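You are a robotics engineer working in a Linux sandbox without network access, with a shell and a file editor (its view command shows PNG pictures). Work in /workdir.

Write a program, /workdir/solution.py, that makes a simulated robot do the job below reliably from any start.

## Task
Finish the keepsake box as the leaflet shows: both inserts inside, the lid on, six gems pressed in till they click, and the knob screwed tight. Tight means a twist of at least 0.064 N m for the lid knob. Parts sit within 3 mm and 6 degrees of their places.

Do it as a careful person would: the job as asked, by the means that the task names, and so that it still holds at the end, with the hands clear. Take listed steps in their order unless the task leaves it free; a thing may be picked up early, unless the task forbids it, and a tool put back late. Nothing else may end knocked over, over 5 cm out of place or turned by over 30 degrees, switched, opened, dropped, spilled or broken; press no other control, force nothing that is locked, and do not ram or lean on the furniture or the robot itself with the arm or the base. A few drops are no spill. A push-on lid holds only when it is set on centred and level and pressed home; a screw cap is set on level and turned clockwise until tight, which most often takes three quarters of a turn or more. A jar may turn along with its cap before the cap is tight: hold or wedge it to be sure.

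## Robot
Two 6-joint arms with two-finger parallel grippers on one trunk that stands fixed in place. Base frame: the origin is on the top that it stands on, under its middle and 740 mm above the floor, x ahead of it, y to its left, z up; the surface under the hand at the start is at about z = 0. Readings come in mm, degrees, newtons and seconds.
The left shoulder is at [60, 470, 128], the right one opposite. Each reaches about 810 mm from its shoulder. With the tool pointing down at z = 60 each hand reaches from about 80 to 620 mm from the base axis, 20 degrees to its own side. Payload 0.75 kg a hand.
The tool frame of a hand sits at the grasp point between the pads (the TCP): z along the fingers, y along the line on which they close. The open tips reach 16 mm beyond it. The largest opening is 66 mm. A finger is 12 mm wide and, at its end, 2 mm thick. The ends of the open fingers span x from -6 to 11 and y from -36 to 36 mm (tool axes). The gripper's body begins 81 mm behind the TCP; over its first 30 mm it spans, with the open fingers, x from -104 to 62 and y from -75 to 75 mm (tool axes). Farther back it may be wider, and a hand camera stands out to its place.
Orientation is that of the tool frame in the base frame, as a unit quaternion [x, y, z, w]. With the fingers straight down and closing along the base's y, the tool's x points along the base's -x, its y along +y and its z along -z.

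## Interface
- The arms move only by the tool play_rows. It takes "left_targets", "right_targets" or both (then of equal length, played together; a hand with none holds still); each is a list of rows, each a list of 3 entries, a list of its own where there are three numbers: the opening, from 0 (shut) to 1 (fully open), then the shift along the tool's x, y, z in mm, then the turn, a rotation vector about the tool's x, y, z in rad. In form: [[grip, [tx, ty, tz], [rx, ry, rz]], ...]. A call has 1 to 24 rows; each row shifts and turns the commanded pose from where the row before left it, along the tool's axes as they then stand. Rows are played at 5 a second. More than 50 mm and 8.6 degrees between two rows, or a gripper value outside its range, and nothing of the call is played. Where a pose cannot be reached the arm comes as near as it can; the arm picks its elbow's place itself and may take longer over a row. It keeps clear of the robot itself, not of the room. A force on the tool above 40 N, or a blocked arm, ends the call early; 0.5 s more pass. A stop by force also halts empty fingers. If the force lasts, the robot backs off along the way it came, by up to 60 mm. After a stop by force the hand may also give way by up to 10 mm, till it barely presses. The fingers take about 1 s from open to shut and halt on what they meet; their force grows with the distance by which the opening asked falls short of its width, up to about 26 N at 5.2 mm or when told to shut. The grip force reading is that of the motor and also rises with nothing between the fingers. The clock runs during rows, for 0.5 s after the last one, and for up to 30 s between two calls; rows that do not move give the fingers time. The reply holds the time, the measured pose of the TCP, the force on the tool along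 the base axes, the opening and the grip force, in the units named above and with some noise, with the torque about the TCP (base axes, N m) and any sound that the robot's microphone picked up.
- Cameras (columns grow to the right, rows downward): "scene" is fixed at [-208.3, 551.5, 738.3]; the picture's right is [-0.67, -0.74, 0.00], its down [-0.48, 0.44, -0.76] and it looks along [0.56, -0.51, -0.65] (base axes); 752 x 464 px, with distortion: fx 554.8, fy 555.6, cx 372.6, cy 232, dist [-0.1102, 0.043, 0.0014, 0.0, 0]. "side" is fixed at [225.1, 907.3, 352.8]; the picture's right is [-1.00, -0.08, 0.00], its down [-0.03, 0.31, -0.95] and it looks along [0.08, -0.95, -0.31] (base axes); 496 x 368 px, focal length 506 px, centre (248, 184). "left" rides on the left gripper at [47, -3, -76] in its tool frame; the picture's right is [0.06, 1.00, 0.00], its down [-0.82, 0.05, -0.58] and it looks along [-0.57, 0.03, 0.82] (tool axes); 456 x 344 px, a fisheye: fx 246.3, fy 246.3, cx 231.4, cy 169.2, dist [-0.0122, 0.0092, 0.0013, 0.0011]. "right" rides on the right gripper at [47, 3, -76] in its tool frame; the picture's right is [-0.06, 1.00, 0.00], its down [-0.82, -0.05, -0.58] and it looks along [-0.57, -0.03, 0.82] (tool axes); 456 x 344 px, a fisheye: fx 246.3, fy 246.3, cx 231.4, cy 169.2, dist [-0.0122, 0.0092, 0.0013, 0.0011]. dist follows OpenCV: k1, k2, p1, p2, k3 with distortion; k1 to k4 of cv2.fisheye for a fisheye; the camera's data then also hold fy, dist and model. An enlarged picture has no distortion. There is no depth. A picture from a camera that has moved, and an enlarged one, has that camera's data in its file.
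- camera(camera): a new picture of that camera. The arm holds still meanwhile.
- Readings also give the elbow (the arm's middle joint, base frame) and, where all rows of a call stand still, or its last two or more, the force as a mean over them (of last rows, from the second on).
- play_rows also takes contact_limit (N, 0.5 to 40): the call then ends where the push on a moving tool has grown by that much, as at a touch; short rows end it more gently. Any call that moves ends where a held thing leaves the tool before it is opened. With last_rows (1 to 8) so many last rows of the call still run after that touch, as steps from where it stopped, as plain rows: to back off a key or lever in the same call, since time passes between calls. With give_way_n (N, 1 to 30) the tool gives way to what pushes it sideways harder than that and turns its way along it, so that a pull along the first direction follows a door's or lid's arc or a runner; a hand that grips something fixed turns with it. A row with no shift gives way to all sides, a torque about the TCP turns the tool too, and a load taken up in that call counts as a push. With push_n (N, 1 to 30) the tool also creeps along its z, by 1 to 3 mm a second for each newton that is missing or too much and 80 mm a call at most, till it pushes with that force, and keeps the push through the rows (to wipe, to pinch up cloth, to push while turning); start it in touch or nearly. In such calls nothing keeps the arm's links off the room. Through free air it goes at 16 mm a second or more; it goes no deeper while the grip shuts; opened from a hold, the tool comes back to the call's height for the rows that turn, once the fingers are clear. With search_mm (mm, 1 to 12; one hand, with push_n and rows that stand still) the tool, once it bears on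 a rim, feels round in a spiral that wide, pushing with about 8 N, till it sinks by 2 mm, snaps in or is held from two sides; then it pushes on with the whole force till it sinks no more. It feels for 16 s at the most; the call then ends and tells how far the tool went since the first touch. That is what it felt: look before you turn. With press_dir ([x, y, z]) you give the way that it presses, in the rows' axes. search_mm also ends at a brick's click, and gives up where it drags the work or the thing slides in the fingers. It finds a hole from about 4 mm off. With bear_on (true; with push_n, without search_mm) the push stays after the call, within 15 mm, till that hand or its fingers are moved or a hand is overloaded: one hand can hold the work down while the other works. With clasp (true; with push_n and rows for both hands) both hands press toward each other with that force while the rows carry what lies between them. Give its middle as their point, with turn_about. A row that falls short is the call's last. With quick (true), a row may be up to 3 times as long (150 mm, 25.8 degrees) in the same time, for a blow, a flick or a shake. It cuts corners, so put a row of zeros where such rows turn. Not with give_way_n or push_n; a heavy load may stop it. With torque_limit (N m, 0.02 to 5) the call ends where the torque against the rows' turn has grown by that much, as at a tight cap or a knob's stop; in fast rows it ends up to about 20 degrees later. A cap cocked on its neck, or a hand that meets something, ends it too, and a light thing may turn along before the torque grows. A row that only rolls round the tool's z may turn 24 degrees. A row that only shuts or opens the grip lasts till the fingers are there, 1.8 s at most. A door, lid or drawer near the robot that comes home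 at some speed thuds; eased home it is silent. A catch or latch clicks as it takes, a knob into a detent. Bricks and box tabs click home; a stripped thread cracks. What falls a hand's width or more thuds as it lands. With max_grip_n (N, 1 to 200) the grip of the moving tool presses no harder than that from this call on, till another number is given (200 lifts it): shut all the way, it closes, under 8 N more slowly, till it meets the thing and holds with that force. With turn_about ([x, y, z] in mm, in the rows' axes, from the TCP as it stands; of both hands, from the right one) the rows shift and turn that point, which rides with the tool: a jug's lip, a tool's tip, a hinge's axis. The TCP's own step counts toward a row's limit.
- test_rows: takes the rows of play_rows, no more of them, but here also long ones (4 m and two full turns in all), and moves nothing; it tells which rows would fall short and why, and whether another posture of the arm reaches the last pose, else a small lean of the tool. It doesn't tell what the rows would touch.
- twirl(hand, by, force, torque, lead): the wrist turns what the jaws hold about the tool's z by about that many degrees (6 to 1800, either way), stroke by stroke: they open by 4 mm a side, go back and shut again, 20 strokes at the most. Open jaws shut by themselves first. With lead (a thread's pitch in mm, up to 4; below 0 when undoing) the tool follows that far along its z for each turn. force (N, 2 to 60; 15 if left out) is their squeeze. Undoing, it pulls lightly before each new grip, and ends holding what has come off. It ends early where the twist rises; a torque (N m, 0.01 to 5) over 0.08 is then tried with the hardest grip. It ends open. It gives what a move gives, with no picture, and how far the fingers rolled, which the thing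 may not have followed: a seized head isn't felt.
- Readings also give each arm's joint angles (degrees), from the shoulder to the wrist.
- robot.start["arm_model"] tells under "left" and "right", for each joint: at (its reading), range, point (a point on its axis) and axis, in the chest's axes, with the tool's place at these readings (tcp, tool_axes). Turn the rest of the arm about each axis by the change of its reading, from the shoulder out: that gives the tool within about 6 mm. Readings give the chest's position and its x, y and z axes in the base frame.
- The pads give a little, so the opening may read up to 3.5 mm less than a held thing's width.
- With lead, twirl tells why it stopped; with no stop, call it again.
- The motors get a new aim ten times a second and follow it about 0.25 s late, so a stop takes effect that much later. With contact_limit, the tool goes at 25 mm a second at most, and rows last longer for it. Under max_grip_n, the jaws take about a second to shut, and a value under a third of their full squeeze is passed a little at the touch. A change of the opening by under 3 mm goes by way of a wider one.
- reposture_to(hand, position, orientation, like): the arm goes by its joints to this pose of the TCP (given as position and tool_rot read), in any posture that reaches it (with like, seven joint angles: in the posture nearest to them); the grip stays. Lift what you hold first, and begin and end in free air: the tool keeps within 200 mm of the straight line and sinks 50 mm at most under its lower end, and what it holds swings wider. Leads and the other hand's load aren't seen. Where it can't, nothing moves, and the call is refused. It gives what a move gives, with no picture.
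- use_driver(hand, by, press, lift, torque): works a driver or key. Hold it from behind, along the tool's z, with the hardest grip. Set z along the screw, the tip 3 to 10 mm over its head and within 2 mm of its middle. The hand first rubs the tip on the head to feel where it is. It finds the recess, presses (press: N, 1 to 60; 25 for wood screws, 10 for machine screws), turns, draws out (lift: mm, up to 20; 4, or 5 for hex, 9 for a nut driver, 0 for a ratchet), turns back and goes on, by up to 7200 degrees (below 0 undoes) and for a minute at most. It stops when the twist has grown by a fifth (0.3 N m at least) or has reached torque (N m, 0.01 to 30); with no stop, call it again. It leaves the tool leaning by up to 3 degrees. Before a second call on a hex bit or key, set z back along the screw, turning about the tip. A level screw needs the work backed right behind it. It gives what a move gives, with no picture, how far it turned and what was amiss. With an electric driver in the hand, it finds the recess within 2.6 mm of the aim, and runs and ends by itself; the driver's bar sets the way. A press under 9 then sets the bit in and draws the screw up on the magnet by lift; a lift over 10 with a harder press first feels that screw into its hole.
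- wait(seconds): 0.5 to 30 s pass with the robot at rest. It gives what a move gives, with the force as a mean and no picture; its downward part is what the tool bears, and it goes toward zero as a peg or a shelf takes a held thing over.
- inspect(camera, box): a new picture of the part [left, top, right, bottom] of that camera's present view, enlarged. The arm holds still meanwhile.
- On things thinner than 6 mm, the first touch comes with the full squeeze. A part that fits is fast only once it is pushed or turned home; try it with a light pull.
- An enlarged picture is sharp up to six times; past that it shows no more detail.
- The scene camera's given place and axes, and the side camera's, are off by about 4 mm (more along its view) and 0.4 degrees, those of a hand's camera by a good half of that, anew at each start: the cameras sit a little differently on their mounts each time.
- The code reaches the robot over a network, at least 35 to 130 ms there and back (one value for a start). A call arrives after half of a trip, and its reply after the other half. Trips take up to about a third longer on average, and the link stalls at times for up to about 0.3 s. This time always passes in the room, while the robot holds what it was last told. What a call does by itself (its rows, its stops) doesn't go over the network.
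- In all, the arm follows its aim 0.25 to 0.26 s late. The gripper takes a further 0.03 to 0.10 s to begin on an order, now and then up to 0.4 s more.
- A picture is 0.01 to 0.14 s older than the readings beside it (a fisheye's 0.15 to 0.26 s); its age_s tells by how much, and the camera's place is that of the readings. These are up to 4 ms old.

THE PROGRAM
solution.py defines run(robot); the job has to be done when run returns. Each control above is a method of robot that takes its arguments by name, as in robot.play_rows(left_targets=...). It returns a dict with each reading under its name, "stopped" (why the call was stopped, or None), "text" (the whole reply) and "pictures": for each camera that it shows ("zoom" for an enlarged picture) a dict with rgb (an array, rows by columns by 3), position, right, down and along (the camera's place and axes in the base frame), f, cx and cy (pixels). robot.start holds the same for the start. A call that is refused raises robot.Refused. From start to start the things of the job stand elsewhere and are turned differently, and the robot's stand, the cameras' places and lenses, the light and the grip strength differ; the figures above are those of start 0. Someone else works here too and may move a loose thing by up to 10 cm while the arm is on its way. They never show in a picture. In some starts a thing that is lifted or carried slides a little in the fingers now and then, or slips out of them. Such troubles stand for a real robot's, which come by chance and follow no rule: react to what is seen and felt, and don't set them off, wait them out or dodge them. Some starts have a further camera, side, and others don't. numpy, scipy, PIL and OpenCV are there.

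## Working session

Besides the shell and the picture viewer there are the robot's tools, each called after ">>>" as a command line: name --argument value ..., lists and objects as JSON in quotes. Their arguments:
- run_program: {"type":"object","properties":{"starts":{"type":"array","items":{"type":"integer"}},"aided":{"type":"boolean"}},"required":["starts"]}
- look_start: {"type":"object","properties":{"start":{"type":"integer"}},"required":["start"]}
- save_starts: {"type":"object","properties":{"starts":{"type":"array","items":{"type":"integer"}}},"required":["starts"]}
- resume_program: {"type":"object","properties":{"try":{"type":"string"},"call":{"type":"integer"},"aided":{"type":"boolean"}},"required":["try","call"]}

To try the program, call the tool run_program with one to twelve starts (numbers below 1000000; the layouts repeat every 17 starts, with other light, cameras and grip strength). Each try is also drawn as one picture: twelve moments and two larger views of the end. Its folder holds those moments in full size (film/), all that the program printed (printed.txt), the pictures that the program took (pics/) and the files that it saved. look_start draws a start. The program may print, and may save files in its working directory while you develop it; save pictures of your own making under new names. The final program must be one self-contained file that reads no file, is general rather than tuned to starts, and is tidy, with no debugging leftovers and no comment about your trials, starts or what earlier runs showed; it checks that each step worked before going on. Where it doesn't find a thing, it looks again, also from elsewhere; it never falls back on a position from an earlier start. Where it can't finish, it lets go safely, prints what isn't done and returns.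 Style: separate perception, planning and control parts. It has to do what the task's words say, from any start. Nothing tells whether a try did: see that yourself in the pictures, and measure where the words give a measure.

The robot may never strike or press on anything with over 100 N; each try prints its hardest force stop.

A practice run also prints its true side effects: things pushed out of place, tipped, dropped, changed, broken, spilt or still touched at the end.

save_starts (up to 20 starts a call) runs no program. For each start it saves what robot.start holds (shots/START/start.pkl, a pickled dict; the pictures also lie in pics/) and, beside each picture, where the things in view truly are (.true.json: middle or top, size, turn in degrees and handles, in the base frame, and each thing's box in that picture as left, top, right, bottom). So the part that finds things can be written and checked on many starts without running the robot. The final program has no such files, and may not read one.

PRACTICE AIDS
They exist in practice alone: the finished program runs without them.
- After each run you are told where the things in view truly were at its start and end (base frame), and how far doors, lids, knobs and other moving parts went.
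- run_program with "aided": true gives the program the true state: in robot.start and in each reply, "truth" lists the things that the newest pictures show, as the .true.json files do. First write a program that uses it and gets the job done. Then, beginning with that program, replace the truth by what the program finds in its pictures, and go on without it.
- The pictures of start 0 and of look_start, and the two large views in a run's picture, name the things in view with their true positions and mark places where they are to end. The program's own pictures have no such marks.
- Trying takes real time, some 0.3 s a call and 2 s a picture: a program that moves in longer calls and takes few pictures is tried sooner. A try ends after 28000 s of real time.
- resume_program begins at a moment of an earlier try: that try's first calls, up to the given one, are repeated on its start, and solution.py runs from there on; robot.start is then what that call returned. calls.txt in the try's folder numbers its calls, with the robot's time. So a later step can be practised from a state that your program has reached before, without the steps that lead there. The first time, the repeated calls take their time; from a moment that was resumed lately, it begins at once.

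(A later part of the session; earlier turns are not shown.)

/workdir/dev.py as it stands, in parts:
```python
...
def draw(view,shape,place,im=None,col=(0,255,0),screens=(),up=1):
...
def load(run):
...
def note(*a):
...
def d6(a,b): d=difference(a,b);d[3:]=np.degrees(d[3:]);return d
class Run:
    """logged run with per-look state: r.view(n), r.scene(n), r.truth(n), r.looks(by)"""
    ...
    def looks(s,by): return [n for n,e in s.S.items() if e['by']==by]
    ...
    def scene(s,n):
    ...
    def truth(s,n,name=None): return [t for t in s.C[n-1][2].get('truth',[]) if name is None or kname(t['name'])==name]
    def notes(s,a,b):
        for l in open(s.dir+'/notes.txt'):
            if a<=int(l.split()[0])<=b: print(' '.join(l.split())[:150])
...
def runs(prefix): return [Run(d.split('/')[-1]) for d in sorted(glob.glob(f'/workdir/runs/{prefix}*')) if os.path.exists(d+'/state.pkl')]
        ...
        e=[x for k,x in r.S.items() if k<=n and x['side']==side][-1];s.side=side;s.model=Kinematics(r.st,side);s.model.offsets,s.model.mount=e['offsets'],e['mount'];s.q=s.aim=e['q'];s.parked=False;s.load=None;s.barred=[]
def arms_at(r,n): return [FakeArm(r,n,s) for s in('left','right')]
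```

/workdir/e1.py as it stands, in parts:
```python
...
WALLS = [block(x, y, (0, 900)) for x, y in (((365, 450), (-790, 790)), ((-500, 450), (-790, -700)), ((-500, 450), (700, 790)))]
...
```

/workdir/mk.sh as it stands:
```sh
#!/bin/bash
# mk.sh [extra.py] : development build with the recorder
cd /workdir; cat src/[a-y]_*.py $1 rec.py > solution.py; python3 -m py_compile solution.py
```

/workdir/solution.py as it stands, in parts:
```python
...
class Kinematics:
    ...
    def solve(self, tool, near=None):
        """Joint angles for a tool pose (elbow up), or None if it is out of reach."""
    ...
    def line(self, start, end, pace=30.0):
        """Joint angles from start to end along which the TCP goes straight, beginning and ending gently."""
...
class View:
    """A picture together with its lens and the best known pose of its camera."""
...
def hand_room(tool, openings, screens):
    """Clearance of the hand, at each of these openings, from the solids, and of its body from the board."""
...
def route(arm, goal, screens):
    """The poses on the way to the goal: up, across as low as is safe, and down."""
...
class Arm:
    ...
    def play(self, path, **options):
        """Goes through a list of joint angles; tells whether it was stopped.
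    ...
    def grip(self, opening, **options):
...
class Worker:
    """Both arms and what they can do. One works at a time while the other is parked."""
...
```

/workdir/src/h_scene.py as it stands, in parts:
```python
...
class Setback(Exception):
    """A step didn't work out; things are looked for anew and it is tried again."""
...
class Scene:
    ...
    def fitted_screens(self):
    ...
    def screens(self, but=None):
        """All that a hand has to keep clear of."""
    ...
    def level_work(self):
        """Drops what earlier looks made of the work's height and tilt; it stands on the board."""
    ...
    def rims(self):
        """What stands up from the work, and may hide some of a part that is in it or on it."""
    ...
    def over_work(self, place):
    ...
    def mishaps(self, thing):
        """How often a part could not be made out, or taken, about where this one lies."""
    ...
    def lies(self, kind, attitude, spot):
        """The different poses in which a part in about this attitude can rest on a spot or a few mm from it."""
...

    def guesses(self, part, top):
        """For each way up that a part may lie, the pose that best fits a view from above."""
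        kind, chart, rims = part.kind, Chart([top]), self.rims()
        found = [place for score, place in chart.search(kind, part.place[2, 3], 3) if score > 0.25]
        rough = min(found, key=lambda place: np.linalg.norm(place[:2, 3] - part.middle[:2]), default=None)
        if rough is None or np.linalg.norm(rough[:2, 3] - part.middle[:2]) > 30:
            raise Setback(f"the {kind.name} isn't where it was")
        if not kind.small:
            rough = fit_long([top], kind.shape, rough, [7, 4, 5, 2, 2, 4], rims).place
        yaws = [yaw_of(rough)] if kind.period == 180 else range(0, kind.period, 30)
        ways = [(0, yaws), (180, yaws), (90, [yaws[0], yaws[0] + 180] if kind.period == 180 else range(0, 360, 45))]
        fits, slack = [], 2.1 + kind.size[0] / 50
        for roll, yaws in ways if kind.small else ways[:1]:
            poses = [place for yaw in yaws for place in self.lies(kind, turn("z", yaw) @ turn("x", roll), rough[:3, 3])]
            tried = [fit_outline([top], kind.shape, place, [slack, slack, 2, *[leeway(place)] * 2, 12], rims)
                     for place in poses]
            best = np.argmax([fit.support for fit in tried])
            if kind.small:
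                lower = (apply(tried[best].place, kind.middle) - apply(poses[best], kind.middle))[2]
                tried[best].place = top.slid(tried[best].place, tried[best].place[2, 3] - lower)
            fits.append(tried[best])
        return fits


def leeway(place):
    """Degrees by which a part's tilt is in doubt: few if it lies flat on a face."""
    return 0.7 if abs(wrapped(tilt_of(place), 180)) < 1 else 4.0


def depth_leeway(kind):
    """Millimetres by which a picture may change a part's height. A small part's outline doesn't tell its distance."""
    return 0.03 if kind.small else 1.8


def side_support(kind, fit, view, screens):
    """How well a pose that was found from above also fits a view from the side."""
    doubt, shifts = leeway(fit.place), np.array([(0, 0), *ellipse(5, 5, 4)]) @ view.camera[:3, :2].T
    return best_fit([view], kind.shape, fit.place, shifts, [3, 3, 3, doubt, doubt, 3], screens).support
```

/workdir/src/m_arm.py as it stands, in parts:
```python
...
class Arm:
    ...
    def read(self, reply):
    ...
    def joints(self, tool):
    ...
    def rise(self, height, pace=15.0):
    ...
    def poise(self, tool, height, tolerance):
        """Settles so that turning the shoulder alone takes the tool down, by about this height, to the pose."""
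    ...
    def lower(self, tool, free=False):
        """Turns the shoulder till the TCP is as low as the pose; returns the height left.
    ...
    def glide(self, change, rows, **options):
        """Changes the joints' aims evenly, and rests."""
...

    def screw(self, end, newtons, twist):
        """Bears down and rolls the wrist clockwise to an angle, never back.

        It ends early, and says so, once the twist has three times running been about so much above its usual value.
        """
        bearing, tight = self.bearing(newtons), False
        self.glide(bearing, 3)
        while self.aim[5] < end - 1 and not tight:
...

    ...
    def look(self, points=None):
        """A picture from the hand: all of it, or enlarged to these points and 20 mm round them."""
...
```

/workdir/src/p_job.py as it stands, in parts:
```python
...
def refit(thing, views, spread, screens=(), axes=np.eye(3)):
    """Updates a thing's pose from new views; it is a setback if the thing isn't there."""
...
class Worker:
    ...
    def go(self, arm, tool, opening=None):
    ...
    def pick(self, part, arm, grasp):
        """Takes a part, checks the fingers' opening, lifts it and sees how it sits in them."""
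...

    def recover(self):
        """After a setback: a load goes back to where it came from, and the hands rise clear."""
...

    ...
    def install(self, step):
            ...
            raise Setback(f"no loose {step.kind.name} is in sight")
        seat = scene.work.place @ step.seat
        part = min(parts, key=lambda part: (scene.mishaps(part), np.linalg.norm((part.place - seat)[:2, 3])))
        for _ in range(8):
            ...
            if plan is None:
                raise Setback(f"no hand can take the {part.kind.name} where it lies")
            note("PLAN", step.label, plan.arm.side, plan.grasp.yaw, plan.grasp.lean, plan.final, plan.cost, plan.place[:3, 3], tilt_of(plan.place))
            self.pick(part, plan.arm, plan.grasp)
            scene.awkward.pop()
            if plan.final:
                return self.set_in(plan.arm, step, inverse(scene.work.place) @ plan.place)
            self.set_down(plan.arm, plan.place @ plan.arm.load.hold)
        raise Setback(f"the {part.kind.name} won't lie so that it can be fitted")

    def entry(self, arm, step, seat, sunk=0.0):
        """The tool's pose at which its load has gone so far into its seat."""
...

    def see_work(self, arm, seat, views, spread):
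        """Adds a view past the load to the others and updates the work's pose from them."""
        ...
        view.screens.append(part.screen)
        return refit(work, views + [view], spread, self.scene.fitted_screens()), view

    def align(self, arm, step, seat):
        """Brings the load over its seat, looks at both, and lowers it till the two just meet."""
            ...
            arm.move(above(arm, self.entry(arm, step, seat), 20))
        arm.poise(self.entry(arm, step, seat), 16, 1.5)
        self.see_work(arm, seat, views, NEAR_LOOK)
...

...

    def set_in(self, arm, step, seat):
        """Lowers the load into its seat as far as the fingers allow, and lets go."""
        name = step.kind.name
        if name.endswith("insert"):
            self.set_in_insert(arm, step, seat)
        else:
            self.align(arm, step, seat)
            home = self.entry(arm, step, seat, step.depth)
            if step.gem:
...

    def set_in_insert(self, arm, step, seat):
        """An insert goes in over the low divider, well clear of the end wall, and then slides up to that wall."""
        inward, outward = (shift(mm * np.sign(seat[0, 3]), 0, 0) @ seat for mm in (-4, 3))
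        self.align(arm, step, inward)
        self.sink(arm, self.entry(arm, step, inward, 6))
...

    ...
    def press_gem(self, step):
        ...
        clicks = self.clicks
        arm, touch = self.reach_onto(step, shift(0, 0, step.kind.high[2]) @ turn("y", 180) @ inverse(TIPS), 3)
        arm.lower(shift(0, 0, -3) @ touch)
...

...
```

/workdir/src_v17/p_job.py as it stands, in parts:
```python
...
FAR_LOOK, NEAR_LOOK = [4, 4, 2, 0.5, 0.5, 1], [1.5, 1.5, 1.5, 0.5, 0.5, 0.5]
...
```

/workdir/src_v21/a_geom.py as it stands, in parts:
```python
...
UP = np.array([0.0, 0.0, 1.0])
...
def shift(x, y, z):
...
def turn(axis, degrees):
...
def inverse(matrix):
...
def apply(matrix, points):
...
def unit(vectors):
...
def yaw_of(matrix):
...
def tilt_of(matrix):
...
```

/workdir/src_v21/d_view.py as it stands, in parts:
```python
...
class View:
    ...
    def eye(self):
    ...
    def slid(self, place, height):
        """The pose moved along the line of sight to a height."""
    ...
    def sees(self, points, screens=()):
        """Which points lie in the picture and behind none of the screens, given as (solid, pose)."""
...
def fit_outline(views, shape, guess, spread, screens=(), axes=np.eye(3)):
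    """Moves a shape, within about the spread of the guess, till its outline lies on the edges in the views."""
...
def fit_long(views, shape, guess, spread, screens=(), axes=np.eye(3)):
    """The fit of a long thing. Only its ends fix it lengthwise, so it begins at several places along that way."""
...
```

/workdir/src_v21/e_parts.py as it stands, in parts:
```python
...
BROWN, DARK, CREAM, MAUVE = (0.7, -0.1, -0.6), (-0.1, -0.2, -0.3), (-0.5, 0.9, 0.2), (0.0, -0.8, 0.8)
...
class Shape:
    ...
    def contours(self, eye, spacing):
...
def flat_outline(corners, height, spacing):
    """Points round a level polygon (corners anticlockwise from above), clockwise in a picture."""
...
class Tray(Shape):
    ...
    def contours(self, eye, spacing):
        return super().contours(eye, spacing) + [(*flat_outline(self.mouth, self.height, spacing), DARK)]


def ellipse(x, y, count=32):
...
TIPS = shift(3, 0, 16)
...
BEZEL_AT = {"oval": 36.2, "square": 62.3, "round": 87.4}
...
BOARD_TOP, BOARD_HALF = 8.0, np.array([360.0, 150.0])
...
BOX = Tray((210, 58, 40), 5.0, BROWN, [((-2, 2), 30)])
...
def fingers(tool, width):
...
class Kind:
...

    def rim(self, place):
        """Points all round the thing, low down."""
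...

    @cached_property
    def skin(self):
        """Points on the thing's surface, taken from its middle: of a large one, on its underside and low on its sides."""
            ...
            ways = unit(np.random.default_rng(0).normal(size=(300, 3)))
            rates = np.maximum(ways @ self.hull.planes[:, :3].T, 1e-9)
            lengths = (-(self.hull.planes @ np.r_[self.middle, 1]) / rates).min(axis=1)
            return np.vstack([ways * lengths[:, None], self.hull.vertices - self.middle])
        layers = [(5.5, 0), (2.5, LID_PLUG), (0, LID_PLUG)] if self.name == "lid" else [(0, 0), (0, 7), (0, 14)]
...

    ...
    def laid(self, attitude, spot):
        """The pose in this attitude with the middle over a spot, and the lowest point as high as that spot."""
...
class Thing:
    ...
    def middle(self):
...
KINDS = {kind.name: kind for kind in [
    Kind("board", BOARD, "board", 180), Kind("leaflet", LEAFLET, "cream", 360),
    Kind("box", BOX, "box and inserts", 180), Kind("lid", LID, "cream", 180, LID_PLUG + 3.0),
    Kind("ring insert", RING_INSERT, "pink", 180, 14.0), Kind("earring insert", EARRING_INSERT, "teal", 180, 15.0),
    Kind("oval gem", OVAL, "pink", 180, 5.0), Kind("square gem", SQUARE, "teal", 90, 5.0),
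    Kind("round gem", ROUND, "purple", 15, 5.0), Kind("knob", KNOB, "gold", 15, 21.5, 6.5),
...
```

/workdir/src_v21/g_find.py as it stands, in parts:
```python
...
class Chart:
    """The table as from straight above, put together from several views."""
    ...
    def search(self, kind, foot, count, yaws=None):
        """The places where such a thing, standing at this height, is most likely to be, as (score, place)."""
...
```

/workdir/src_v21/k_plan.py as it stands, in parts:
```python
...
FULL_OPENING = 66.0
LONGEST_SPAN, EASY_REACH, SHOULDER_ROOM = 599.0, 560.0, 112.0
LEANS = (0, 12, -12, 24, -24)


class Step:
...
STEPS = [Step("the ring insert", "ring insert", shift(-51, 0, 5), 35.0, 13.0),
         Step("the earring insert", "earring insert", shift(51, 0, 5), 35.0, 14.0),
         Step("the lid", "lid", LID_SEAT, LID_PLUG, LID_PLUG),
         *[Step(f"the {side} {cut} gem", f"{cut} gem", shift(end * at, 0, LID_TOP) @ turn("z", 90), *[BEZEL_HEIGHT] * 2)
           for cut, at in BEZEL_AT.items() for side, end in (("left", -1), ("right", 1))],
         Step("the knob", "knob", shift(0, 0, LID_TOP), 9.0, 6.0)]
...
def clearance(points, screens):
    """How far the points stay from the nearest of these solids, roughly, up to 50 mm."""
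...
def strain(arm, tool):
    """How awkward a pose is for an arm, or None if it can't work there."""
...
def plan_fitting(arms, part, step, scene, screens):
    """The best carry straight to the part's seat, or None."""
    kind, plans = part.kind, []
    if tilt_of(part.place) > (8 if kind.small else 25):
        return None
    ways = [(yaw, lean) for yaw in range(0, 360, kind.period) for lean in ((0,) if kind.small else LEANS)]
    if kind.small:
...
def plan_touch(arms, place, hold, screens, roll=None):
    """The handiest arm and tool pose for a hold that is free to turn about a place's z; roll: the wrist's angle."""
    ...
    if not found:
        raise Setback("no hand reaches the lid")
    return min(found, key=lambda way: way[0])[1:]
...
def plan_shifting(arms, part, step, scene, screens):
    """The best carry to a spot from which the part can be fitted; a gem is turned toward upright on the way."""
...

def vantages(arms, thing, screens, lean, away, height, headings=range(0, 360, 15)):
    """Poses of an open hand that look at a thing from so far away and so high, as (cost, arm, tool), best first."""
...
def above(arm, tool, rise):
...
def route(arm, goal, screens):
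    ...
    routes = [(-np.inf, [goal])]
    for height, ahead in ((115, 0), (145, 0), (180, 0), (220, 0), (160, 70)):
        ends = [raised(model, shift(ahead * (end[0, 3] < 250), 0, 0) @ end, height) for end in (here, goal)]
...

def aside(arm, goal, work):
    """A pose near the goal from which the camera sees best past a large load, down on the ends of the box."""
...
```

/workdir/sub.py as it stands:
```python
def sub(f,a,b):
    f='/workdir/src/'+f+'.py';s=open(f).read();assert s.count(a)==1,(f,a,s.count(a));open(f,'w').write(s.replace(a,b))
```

```bash
cd /workdir && export OMP_NUM_THREADS=1
cat > e3.py <<'E'
from sub import sub
import re
s=open('src/k_plan.py').read()
s=s[:s.index('def aside(')]+'''def box_vantage(arm, goal, work):
    """A pose over the goal, and turned like it, from which an open hand best sees both ends of the box."""
    lens = arm.lens
    ends = [apply(work.place, [(side * x, y, BOX.height) for x in (97, 105, 113) for y in range(-28, 29, 4)])
            for side in (-1, 1)]

    def worth(tool):
        lens.camera = tool @ arm.model.mount
        seen = [sum(map(lens.scale, end[lens.sees(end, fingers(tool, FULL_OPENING))])) for end in ends]
        detour = np.linalg.norm((tool - goal)[:3, 3])
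        return np.sqrt(seen).sum() ** 2 / (detour + 300) * (strain(arm, tool) is not None)

    offsets = np.outer(sorted(range(-135, 136, 15), key=abs), work.place[:3, 0])
    return max((above(arm, shift(*offset) @ goal, 70) for offset in offsets), key=worth)
'''
open('src/k_plan.py','w').write(s)
sub('k_plan','''    for height, ahead in ((115, 0), (145, 0), (180, 0), (220, 0), (160, 70)):''','''    for height, ahead in [(80, 0)] * bool(arm.load) + [(115, 0), (145, 0), (180, 0), (220, 0), (160, 70)]:''')
sub('k_plan','''    if tilt_of(part.place) > (8 if kind.small else 25):
        return None
''','''    if tilt_of(part.place) > (8 if kind.small else 25) or not kind.small and scene.over_work(part.place):
        return None
''')
sub('k_plan','raise Setback("no hand reaches the lid")','raise Setback("no hand gets at the part")')
sub('k_plan','''def vantages(''','''def plan_drag(arms, part, scene, screens):
    """An arm, the pose of its shut fingertips on top of a part, and the shift that draws the part into the open.

    A large part that stands on its side is drawn toward its foot, so that it falls on that.
    """
    kind, place = part.kind, part.place
    if scene.over_work(place):
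        raise Setback(f"no hand can take the {kind.name} where it lies")
    ways = np.c_[ellipse(35, 35, 12), np.zeros(12)]
    if not kind.small and tilt_of(place) > 60:
        ways = [-35 * unit(place[:3, 2] * (1, 1, 0))]
    way = max(ways, key=lambda way: sum(clearance(kind.rim(place) + share * way, screens) for share in (0.4, 1)))
    top = part.middle + kind.radii(place[2:3, :3]) * UP + (kind.name == "lid") * BEZEL_AT["oval"] * place[:3, 0]
    return (*plan_touch(arms, shift(*top), FINGERTIPS_DOWN, screens), way)


def vantages(''')
sub('k_plan','''LEANS = (0, 12, -12, 24, -24)
''','''LEANS = (0, 12, -12, 24, -24)
FINGERTIPS_DOWN = turn("y", 180) @ inverse(TIPS)
''')
sub('e_parts','''    @cached_property
    def skin(self):''','''    def radii(self, ways):
        """How far it is from the middle to the surface in each of these directions."""
        rates = np.maximum(ways @ self.hull.planes[:, :3].T, 1e-9)
        return (-(self.hull.planes @ np.r_[self.middle, 1]) / rates).min(axis=1)

    @cached_property
    def skin(self):''')
sub('e_parts','''            rates = np.maximum(ways @ self.hull.planes[:, :3].T, 1e-9)
            lengths = (-(self.hull.planes @ np.r_[self.middle, 1]) / rates).min(axis=1)
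            return np.vstack([ways * lengths[:, None], self.hull.vertices - self.middle])''','''            return np.vstack([ways * self.radii(ways)[:, None], self.hull.vertices - self.middle])''')
sub('m_arm','''    def screw(self''','''    def draw(self, way, newtons):
        """Bears down and moves sideways."""
        bearing, change = self.bearing(newtons), self.joints(shift(*way) @ self.tool) - self.q
        if not (self.glide(bearing, 3) or self.glide(change, 10)):
            self.glide(-bearing, 3)

    def screw(self''')
sub('p_job','''    def recover(self):''','''    def drag(self, part):
        """Draws a part that no hand can take away from what is in the way."""
        arm, touch, way = plan_drag(self.arms, part, self.scene, self.scene.screens(part))
        note("DRAG", part.kind.name, arm.side, way, touch[:3, 3])
        self.go(arm, above(arm, touch, 30), 3)
        arm.poise(touch, 18, 2.0)
        arm.lower(shift(0, 0, -5) @ touch)
        arm.draw(way, 5)
        note("drawn", d6(arm.tool, touch))
        arm.rise(45)
        part.place = shift(*(0.6 * way)) @ part.place

    def recover(self):''')
sub('p_job','''        seat = scene.work.place @ step.seat
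        part = min(parts, key=lambda part: (scene.mishaps(part), np.linalg.norm((part.place - seat)[:2, 3])))''','''        goal = scene.work.place @ step.seat
        part = min(parts, key=lambda part: (scene.mishaps(part), np.linalg.norm((part.place - goal)[:2, 3])))''')
sub('p_job','''                raise Setback(f"no hand can take the {part.kind.name} where it lies")
''','''                self.drag(part)
                continue
''')
sub('p_job','''            self.pick(part, plan.arm, plan.grasp)
            scene.awkward.pop()
            if plan.final:
                return self.set_in(plan.arm, step, inverse(scene.work.place) @ plan.place)
''','''            seat = inverse(scene.work.place) @ plan.place
            views = [self.see_box(plan)] if plan.final and not part.kind.small else []
            self.pick(part, plan.arm, plan.grasp)
            scene.awkward.pop()
            if plan.final:
                return self.set_in(plan.arm, step, seat, views)
''')
sub('p_job','''    def see_work(self''','''    def see_box(self, plan):
        """Looks at the box with the hand that will bring a large part, which would hide much of it."""
        arm, box = plan.arm, self.scene.work
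        self.scene.level_work()
        self.go(arm, box_vantage(arm, plan.place @ plan.grasp.hold, box), FULL_OPENING)
        view = arm.look(box.points)
        if refit(box, [view], FAR_LOOK).weakest < 0.25:
            raise Setback("the box isn't where it was")
        return view

    def see_work(self''')
sub('p_job','''        return refit(work, views + [view], spread, self.scene.fitted_screens()), view
''','''        refit(work, views + [view], spread, self.scene.fitted_screens())
''')
s=open('src/p_job.py').read()
a=s.index('    def align(self');b=s.index('        arm.poise(self.entry(arm, step, seat), 16, 1.5)')
s=s[:a]+'''    def align(self, arm, step, seat, views):
        """Brings the load over its seat, looks at both, and lowers it till the two just meet."""
        if views:
            self.go(arm, above(arm, self.entry(arm, step, seat), 20))
        else:
            self.scene.level_work()
            self.go(arm, above(arm, self.entry(arm, step, seat), 30))
            self.see_work(arm, seat, [], FAR_LOOK)
'''+s[b:]
open('src/p_job.py','w').write(s)
sub('p_job','''    def set_in(self, arm, step, seat):
        """Lowers the load into its seat as far as the fingers allow, and lets go."""''','''    def set_in(self, arm, step, seat, views):
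        """Lowers the load into its seat as far as the fingers allow, and lets go. views: earlier ones of the work."""''')
sub('p_job','self.set_in_insert(arm, step, seat)\n','self.set_in_insert(arm, step, seat, views)\n')
sub('p_job','self.align(arm, step, seat)\n','self.align(arm, step, seat, views)\n')
sub('p_job','def set_in_insert(self, arm, step, seat):','def set_in_insert(self, arm, step, seat, views):')
sub('p_job','self.align(arm, step, inward)','self.align(arm, step, inward, views)')
sub('p_job','''shift(0, 0, step.kind.high[2]) @ turn("y", 180) @ inverse(TIPS), 3)''','''shift(0, 0, step.kind.high[2]) @ FINGERTIPS_DOWN, 3)''')
E
python3 e3.py; cat > t77.py <<'E'
from dev import *
# resting vs propped hypotheses for large parts
def propped(kind,top,rough,rims,foot):
    out=[]
    spot=np.r_[apply(rough,kind.middle)[:2],foot]
    pit=np.degrees(16/kind.size[0])
    for roll,pitch in [(r,p) for r in (0,-13,13,-26,26) for p in (0,-pit,pit)][1:]+[(r,0) for r in (-45,45,-90,90)]:
        place=kind.laid(turn('z',yaw_of(rough))@turn('y',pitch)@turn('x',roll),spot)
        s=2.1+kind.size[0]/50
        out.append(fit_outline([top],kind.shape,place,[s,s,2,4,4,6],rims))
    return out
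import time
for r in [r for p in sys.argv[1:] for r in runs(p)]:
    L={int(l.split()[0]):l for l in open(r.dir+'/notes.txt') if l.split()[1]=='examine'}
    for n,l in L.items():
        k=l.split('examine ')[1].split(' left')[0].split(' right')[0]
        if KINDS[k].small: continue
        sc=r.scene(n);T=r.truth(n,k)
        if not T: continue
        part=Thing(KINDS[k],shift(*T[0]['centre'][:2],8 if T[0]['centre'][2]<35 else 36))
        top=r.view(n)
        try: f=sc.guesses(part,top)[0]
        except Setback: print('x');continue
        P=propped(part.kind,top,f.place,sc.rims(),8)
        g=max(P,key=lambda f:f.support)
        print(r.name[2:].replace('_start','/'),n,k[:4],'T',T[0]['tilt'],'rest %.2f %.0f  prop %.2f %.0f'%(f.support,tilt_of(f.place),g.support,tilt_of(g.place)),'d %.2f'%(g.support-f.support),(apply(g.place,part.kind.middle)-T[0]['centre']).round())
E
python3 t77.py 022 > o1.txt & python3 t77.py 020 021 > o2.txt; wait; grep -v "T 0 .*d -\|T 0 .*d 0.0[0-3]" o1.txt o2.txt | cut -c8-; cat o1.txt o2.txt | wc -l
```

```text
2/119 109 earr T 16 rest 0.83 16  prop 0.85 15 d 0.02 [ 2. -0. -3.]
2/119 138 earr T 16 rest 0.83 16  prop 0.85 15 d 0.02 [ 2. -0. -3.]
2/119 167 earr T 16 rest 0.62 24  prop 0.84 15 d 0.22 [ 3. -1. -3.]
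2/119 207 earr T 24 rest 0.78 25  prop 0.78 25 d -0.00 [ 1.  0. -2.]
2/119 242 earr T 24 rest 0.52 0  prop 0.78 25 d 0.26 [ 1. -0. -2.]
2/119 283 earr T 23 rest 0.52 0  prop 0.80 24 d 0.28 [ 2. -1. -2.]
2/120 67 earr T 6 rest 0.83 8  prop 0.61 13 d -0.22 [-4. -1.  7.]
2/120 114 earr T 25 rest 0.79 25  prop 0.76 25 d -0.02 [-1.  1. -1.]
2/120 143 earr T 25 rest 0.76 25  prop 0.74 25 d -0.03 [-0.  1. -1.]
2/120 173 earr T 25 rest 0.46 0  prop 0.78 25 d 0.32 [-1.  1. -2.]
2/120 206 earr T 25 rest 0.77 25  prop 0.76 26 d -0.01 [-1.  1. -1.]
2/120 235 earr T 25 rest 0.78 25  prop 0.78 25 d -0.00 [-0.  1. -1.]
2/120 265 earr T 25 rest 0.45 0  prop 0.78 25 d 0.34 [-0.  1. -2.]
2/122 27 ring T 0 rest 0.61 0  prop 0.68 13 d 0.06 [2. 0. 5.]
2/124 65 earr T 13 rest 0.85 13  prop 0.49 13 d -0.36 [-1. -4.  7.]
2/124 109 earr T 90 rest 0.24 0  prop 0.84 91 d 0.60 [ 2. -2. -2.]
2/124 138 earr T 90 rest 0.26 0  prop 0.87 90 d 0.61 [ 2. -3. -4.]
2/124 167 earr T 90 rest 0.27 0  prop 0.87 90 d 0.59 [ 2. -3. -4.]
2/124 197 earr T 90 rest 0.29 0  prop 0.90 90 d 0.61 [ 2. -3. -4.]
2/124 226 earr T 90 rest 0.27 0  prop 0.88 90 d 0.61 [ 2. -3. -4.]
2/124 255 earr T 90 rest 0.27 0  prop 0.89 90 d 0.61 [ 2. -3. -4.]
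2/126 67 earr T 8 rest 0.84 9  prop 0.82 10 d -0.01 [ 1.  3. -0.]
2/129 108 earr T 180 rest 0.52 0  prop 0.46 9 d -0.06 [-0.  0.  0.]
2/131 111 earr T 13 rest 0.84 13  prop 0.83 13 d -0.00 [ 3.  1. -0.]
2/131 179 earr T 15 rest 0.68 20  prop 0.64 17 d -0.04 [ 2.  3. -4.]
0/101 171 lid T 2 rest 0.93 3  prop 0.46 21 d -0.48 [  7.  -3. -18.]
0/86 65 earr T 6 rest 0.95 6  prop 0.58 12 d -0.36 [-5. -3.  7.]
0/90 70 earr T 13 rest 0.85 13  prop 0.57 13 d -0.28 [-4. -4.  7.]
0/92 173 earr T 8 rest 0.81 10  prop 0.58 11 d -0.23 [1. 1. 7.]
0/96 27 ring T 0 rest 0.64 0  prop 0.72 8 d 0.08 [3. 1. 3.]
0/97 70 earr T 13 rest 0.84 13  prop 0.84 14 d -0.00 [ 3.  2. -1.]
0/98 67 earr T 8 rest 0.90 8  prop 0.63 25 d -0.27 [-1. -2.  5.]
1/109 67 earr T 8 rest 0.79 8  prop 0.74 9 d -0.06 [-1.  1. -1.]
125
```

```bash
cd /workdir && export OMP_NUM_THREADS=1 && cat > e4.py <<'E'
from sub import sub
s=open('src/h_scene.py').read()
a=s.index('    def guesses(self');b=s.index('def leeway(')
s=s[:a]+'''    def guesses(self, part, top):
        """For each way up that a part may lie, the pose that best fits a view from above."""
        kind = part.kind
        found = [place for score, place in Chart([top]).search(kind, part.place[2, 3], 3) if score > 0.25]
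        rough = min(found, key=lambda place: np.linalg.norm(place[:2, 3] - part.middle[:2]), default=None)
        if rough is None or np.linalg.norm(rough[:2, 3] - part.middle[:2]) > 30:
            raise Setback(f"the {kind.name} isn't where it was")
        if not kind.small:
            return [self.large_guess(kind, top, rough)]
        yaws = [yaw_of(rough)] if kind.period == 180 else range(0, kind.period, 30)
        ways = [(0, yaws), (180, yaws), (90, [yaws[0], yaws[0] + 180] if kind.period == 180 else range(0, 360, 45))]
        return [self.best_lie(kind, top, [place for yaw in yaws for place in
                                          self.lies(kind, turn("z", yaw) @ turn("x", roll), rough[:3, 3])])
                for roll, yaws in ways]

    def large_guess(self, kind, top, rough):
        """The fit of a large part that rests on what is known or, if that is clearly better, lies propped or tipped."""
        rough = fit_long([top], kind.shape, rough, [7, 4, 5, 2, 2, 4], self.rims()).place
        level, spot = turn("z", yaw_of(rough)), np.r_[rough[:2, 3], BOARD_TOP]
        tilts = [turn("y", np.degrees(rise / kind.size[0])) @ turn("x", roll)
                 for roll in (0, -13, 13, -26, 26) for rise in (0, -16, 16) if roll or rise]
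        tilts += [turn("x", roll) for roll in (-45, 45, -90, 90)]
        resting = self.best_lie(kind, top, self.lies(kind, level, rough[:3, 3]))
        propped = self.best_lie(kind, top, [kind.laid(level @ tilt, spot) for tilt in tilts])
        return propped if propped.support > resting.support + 0.12 else resting

    def best_lie(self, kind, top, poses):
        """The best of the fits that begin at these poses. A small part keeps the height at which it rests."""
        slack, rims = 2.1 + kind.size[0] / 50, self.rims()
        fits = [fit_outline([top], kind.shape, place, [slack, slack, 2, *[leeway(place)] * 2, 12], rims) for place in poses]
        fit, start = max(zip(fits, poses), key=lambda pair: pair[0].support)
        if kind.small:
            lower = (apply(fit.place, kind.middle) - apply(start, kind.middle))[2]
            fit.place = top.slid(fit.place, fit.place[2, 3] - lower)
        return fit


'''+s[b:]
open('src/h_scene.py','w').write(s)
sub('e_parts','''        return super().contours(eye, spacing) + [(*flat_outline(self.mouth, self.height, spacing), DARK)]''',
'''        mouth = [(*flat_outline(self.mouth, self.height, spacing), DARK)]
        return super().contours(eye, spacing) + mouth * int(eye[2] > self.height)''')
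E
python3 e4.py; for k in "ring insert" "earring insert" "lid" "box"; do echo "$k: $(grep -h " fit $k" runs/02[01]*/notes.txt | sed "s/.*fit $k //" | awk '{print $1}' | sort -n | head -14| tr '\n' ' ')"; done;  grep -h " fit earring" runs/022_start129/notes.txt | cut -c1-40
cat > t78.py <<'E'
from dev import *
import time
for name,n in [('022_start119',109),('022_start119',242),('022_start120',114),('022_start121',141),('022_start122',105),('022_start124',109),('022_start126',155),('022_start129',343),('022_start131',179),('020_start101',171)]:
    r=Run(name);sc=r.scene(n);step=[x for x in STEPS if x not in sc.fitted][0]
    T=r.truth(n,step.kind.name);part=min([p for p in sc.loose if p.kind is step.kind],key=lambda p:min(np.linalg.norm(p.middle[:2]-t['centre'][:2]) for t in T))
    t0=time.time();fits=sc.guesses(part,r.view(n));f=fits[-1];part.place=f.place
    arms=arms_at(r,n);sit=arms,part,step,sc,sc.screens(part);t1=time.time()
    plan=plan_fitting(*sit) or plan_shifting(*sit)
    print(name,step.label,'%.2f'%f.support,round(tilt_of(f.place)),part.middle.round(),'t %.1f %.1f'%(t1-t0,time.time()-t1),end=' ')
    if plan: print('PLAN',plan.arm.side,plan.grasp.lean,plan.final,plan.place[:3,3].round())
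    else:
        arm,tool,way=plan_drag(arms,part,sc,sc.screens(part));print('DRAG',arm.side,apply(tool,TIPS[:3,3]).round(),way.round())
E
python3 t78.py
```

```text
ring insert: 0.05 0.21 0.56 0.58 0.59 0.59 0.60 0.60 0.61 0.61 0.61 0.62 0.62 0.62 
earring insert: 0.54 0.54 0.55 0.62 0.67 0.69 0.69 0.71 0.73 0.73 0.73 0.73 0.74 0.74 
lid: 0.32 0.34 0.35 0.35 0.36 0.58 0.62 0.62 0.63 0.63 0.64 0.64 0.64 0.64 
box: 0.62 0.62 0.63 0.63 0.64 0.64 0.64 0.64 0.65 0.65 0.66 0.67 0.67 0.68 
66 fit earring insert 0.84 0.81 279 [-0.
68 fit earring insert 0.80 0.75 559 [-0.
73 fit earring insert 0.72 0.70 263 [-0.
112 fit earring insert 0.50 0.48 279 [-2
114 fit earring insert 0.47 0.46 559 [-0
120 fit earring insert 0.47 0.40 263 [-0
123 fit earring insert 0.48 0.43 262 [ 0
128 fit earring insert 0.47 0.42 263 [-0
022_start119 the earring insert 0.85 15 [307. -52.  24.] t 1.3 0.3 DRAG right [307. -52.  35.] [-30. -17.   0.]
022_start119 the earring insert 0.78 25 [306. -52.  25.] t 1.0 0.3 DRAG right [306. -52.  37.] [-30. -17.   0.]
022_start120 the earring insert 0.79 25 [310.   9.  25.] t 1.1 0.2 DRAG left [310.   9.  37.] [-30. -17.   0.]
022_start121 the lid 0.95 3 [259. 187.  16.] t 3.2 0.3 DRAG left [263. 223.  26.] [-18. -30.   0.]
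022_start122 the earring insert 0.90 1 [320. -31.  17.] t 1.0 0.3 DRAG right [320. -31.  28.] [-35.   0.   0.]
022_start124 the earring insert 0.92 89 [306. -97.  31.] t 1.0 0.1 DRAG right [306. -97.  54.] [-35.   6.  -0.]
022_start126 the lid 0.93 2 [267. 165.  16.] t 2.6 0.3 DRAG left [268. 201.  25.] [-17.  30.   0.]
022_start129 the right oval gem 0.87 88 [263.   8.  16.] t 0.3 0.5 DRAG left [263.   8.  24.] [-35.   0.   0.]
022_start131 the earring insert 0.68 20 [317.  45.  42.] t 1.0 0.7 PLAN left -12 False [230.  49.   8.]
020_start101 the lid 0.93 3 [324. 112.  54.] t 2.3 1.6 PLAN left 0 False [409. 135.   8.]
```

```bash
cd /workdir && export OMP_NUM_THREADS=1 && cat > e5.py <<'E'
from sub import sub
sub('e_parts','''    A fit of its outline with less support than least is taken for something else.
    """
''','''    A fit of its outline with less support than least, or than least_clear in a clear view, is taken for something else.
    """

    LEAST = {"lid": (0.52, 0.52), "earring insert": (0.4, 0.6)}
''')
sub('e_parts','''        self.least = 0.22 if self.small else 0.52 if name == "lid" else 0.4''','''        self.least, self.least_clear = self.LEAST.get(name, (0.22, 0.35) if self.small else (0.4, 0.4))''')
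sub('p_job','''        if scores.max() < max(part.kind.least, 0.35):
            raise Setback(f"what was taken for the {part.kind.name} is something else")''','''        if scores.max() < part.kind.least_clear:
            raise Setback(f"what was taken for the {part.kind.name} is something else, or lies upside down")''')
E
python3 e5.py; cat > inject.py <<'E'


_align = Worker.align
PENDING = {}
def align2(s, arm, step, seat, views):
    if not PENDING:
        rng = np.random.default_rng(int(abs(sum(arm.robot.start["right_position"])) * 10))
        PENDING.update({STEPS[k].label: rng.uniform(0.6, 0.97) for k in rng.permutation(3)[:2]})
        PENDING.update({"the knob": rng.uniform(0.5, 1.0), STEPS[rng.integers(3, 9)].label: rng.uniform(0.8, 0.97), "": None})
    share = PENDING.pop(step.label, None)
    if share:
        goal = above(arm, s.entry(arm, step, seat), 30 if step.kind.small else 20)
        path = [arm.aim]
        for tool in route(arm, goal, s.scene.screens(arm.load.part)):
            path += arm.model.line(path[-1], arm.joints(tool), 10)
        at = np.array([arm.model.tool(q)[:3, 3] for q in path])
        way = np.r_[0, np.cumsum(np.linalg.norm(np.diff(at, axis=0), axis=1))]
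        cut = int(np.searchsorted(way, share * way[-1]))
        arm.play(path[1:cut + 1])
        arm.grip(arm.width + 10)
        note("INJECT", step.label, share, arm.tool[:3, 3])
        raise Setback(f"injected drop at {arm.tool[:3, 3].round()}")
    return _align(s, arm, step, seat, views)
Worker.align = align2
E
./mk.sh inject.py && python3 undef.py solution.py | grep -v "unused local"; cat > t79.py <<'E'
from dev import *
for r in runs('021'):
    o=[]
    for n in r.looks('examine'):
        sc=r.scene(n);step=[x for x in STEPS if x not in sc.fitted][0]
        if step.kind.small: continue
        part=[p for p in sc.loose if p.kind is step.kind][0];part.place=sc.guesses(part,r.view(n))[0].place
        arms=arms_at(r,n)
        for a in arms: a.lens=View(r.st['pictures'][a.side])
        plan=plan_fitting(arms,part,step,sc,sc.screens(part))
        if not plan: continue
        goal=plan.place@plan.grasp.hold;a=plan.arm;t=box_vantage(a,goal,sc.work);a.lens.camera=t@a.model.mount
        ends=[apply(sc.work.place,[(s*105,y,40) for y in range(-28,29,4)]) for s in(-1,1)]
        a.aim=a.joints(shift(0,0,40)@part.place@plan.grasp.hold) if a.model.solve(shift(0,0,40)@part.place@plan.grasp.hold) is not None else a.aim
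        class L: pass
        a.load=L();a.load.hold=plan.grasp.hold;a.load.part=part
        R=route(a,above(a,shift(0,0,step.entry)@goal,20),sc.screens(part))
        o.append('%s %s %s h%.0f room%.0f'%(step.kind.name[:3],(t-goal)[:3,3].round().astype(int),[int(100*a.lens.sees(e,fingers(t,66)).mean()) for e in ends],max(x[2,3] for x in R),hand_room(t,(66,),sc.screens())))
    print(r.name[-3:],' | '.join(o))
E
python3 t79.py
```

```text
unused globals set()
unused methods []
unused attrs set()Traceback (most recent call last):
  File "/workdir/t79.py", line 14, in <module>
    a.aim=a.joints(shift(0,0,40)@part.place@plan.grasp.hold) if a.model.solve(shift(0,0,40)@part.place@plan.grasp.hold) is not None else a.aim
          ^^^^^^^^
AttributeError: 'FakeArm' object has no attribute 'joints'
```

```bash
cd /workdir && export OMP_NUM_THREADS=1 && sed -i 's/^def arms_at/FakeArm.joints=Arm.joints\ndef arms_at/' dev.py && python3 t79.py
```

```text
104 rin [ 0 15 70] [100, 100] h115 room45 | ear [  0 -15  70] [100, 100] h115 room45 | lid [ 0 60 70] [100, 100] h115 room45
105 rin [ 0 15 70] [100, 100] h115 room45 | ear [  0 -15  70] [100, 100] h115 room45 | lid [ 0 75 70] [100, 100] h115 room45
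106 rin [ 0 15 70] [100, 100] h115 room45 | ear [  0 -30  70] [100, 100] h115 room45 | lid [ 0 75 70] [100, 100] h115 room45
108 rin [ 0 15 70] [100, 100] h115 room45 | ear [  0 -15  70] [100, 100] h115 room45 | lid [ 0 60 70] [100, 100] h115 room45
109 rin [  0 -15  70] [100, 100] h96 room45 | ear [ -1 -45  70] [0, 100] h115 room45 | lid [ 1 60 70] [100, 100] h115 room45
110 rin [ 0 15 70] [100, 100] h115 room45 | ear [  0 -15  70] [100, 100] h115 room45 | lid [ 1 60 70] [100, 100] h115 room45 | lid [ 1 60 70] [100, 100] h115 room45
111 rin [ 0 15 70] [100, 100] h115 room45 | ear [  0 -15  70] [100, 100] h115 room45 | lid [ 2 75 70] [100, 100] h115 room45
112 rin [ 0 15 70] [100, 100] h115 room45 | rin [ 0 15 70] [100, 100] h115 room45 | ear [ 0  0 70] [100, 100] h115 room45 | lid [ 0 60 70] [100, 100] h115 room45
117 rin [ 0 15 70] [100, 100] h115 room45 | ear [  0 -30  70] [100, 100] h115 room45 | lid [ 0 60 70] [100, 100] h115 room45
118 rin [ 0 15 70] [100, 100] h115 room45 | ear [  0 -30  70] [100, 100] h115 room45 | lid [ 0 75 70] [100, 100] h115 room45
```

```bash
cd /workdir && export OMP_NUM_THREADS=1 && sed -i 's/\[(80, 0)\] \* bool/[(88, 0)] * bool/' src/k_plan.py && python3 t79.py | grep -o "h[0-9]*" | sort | uniq -c; ./mk.sh inject.py
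```

```text
      9 h115
      1 h90
      1 h91
      3 h92
      2 h93
      3 h94
      2 h96
      1 h97
      7 h98
      3 h99
```

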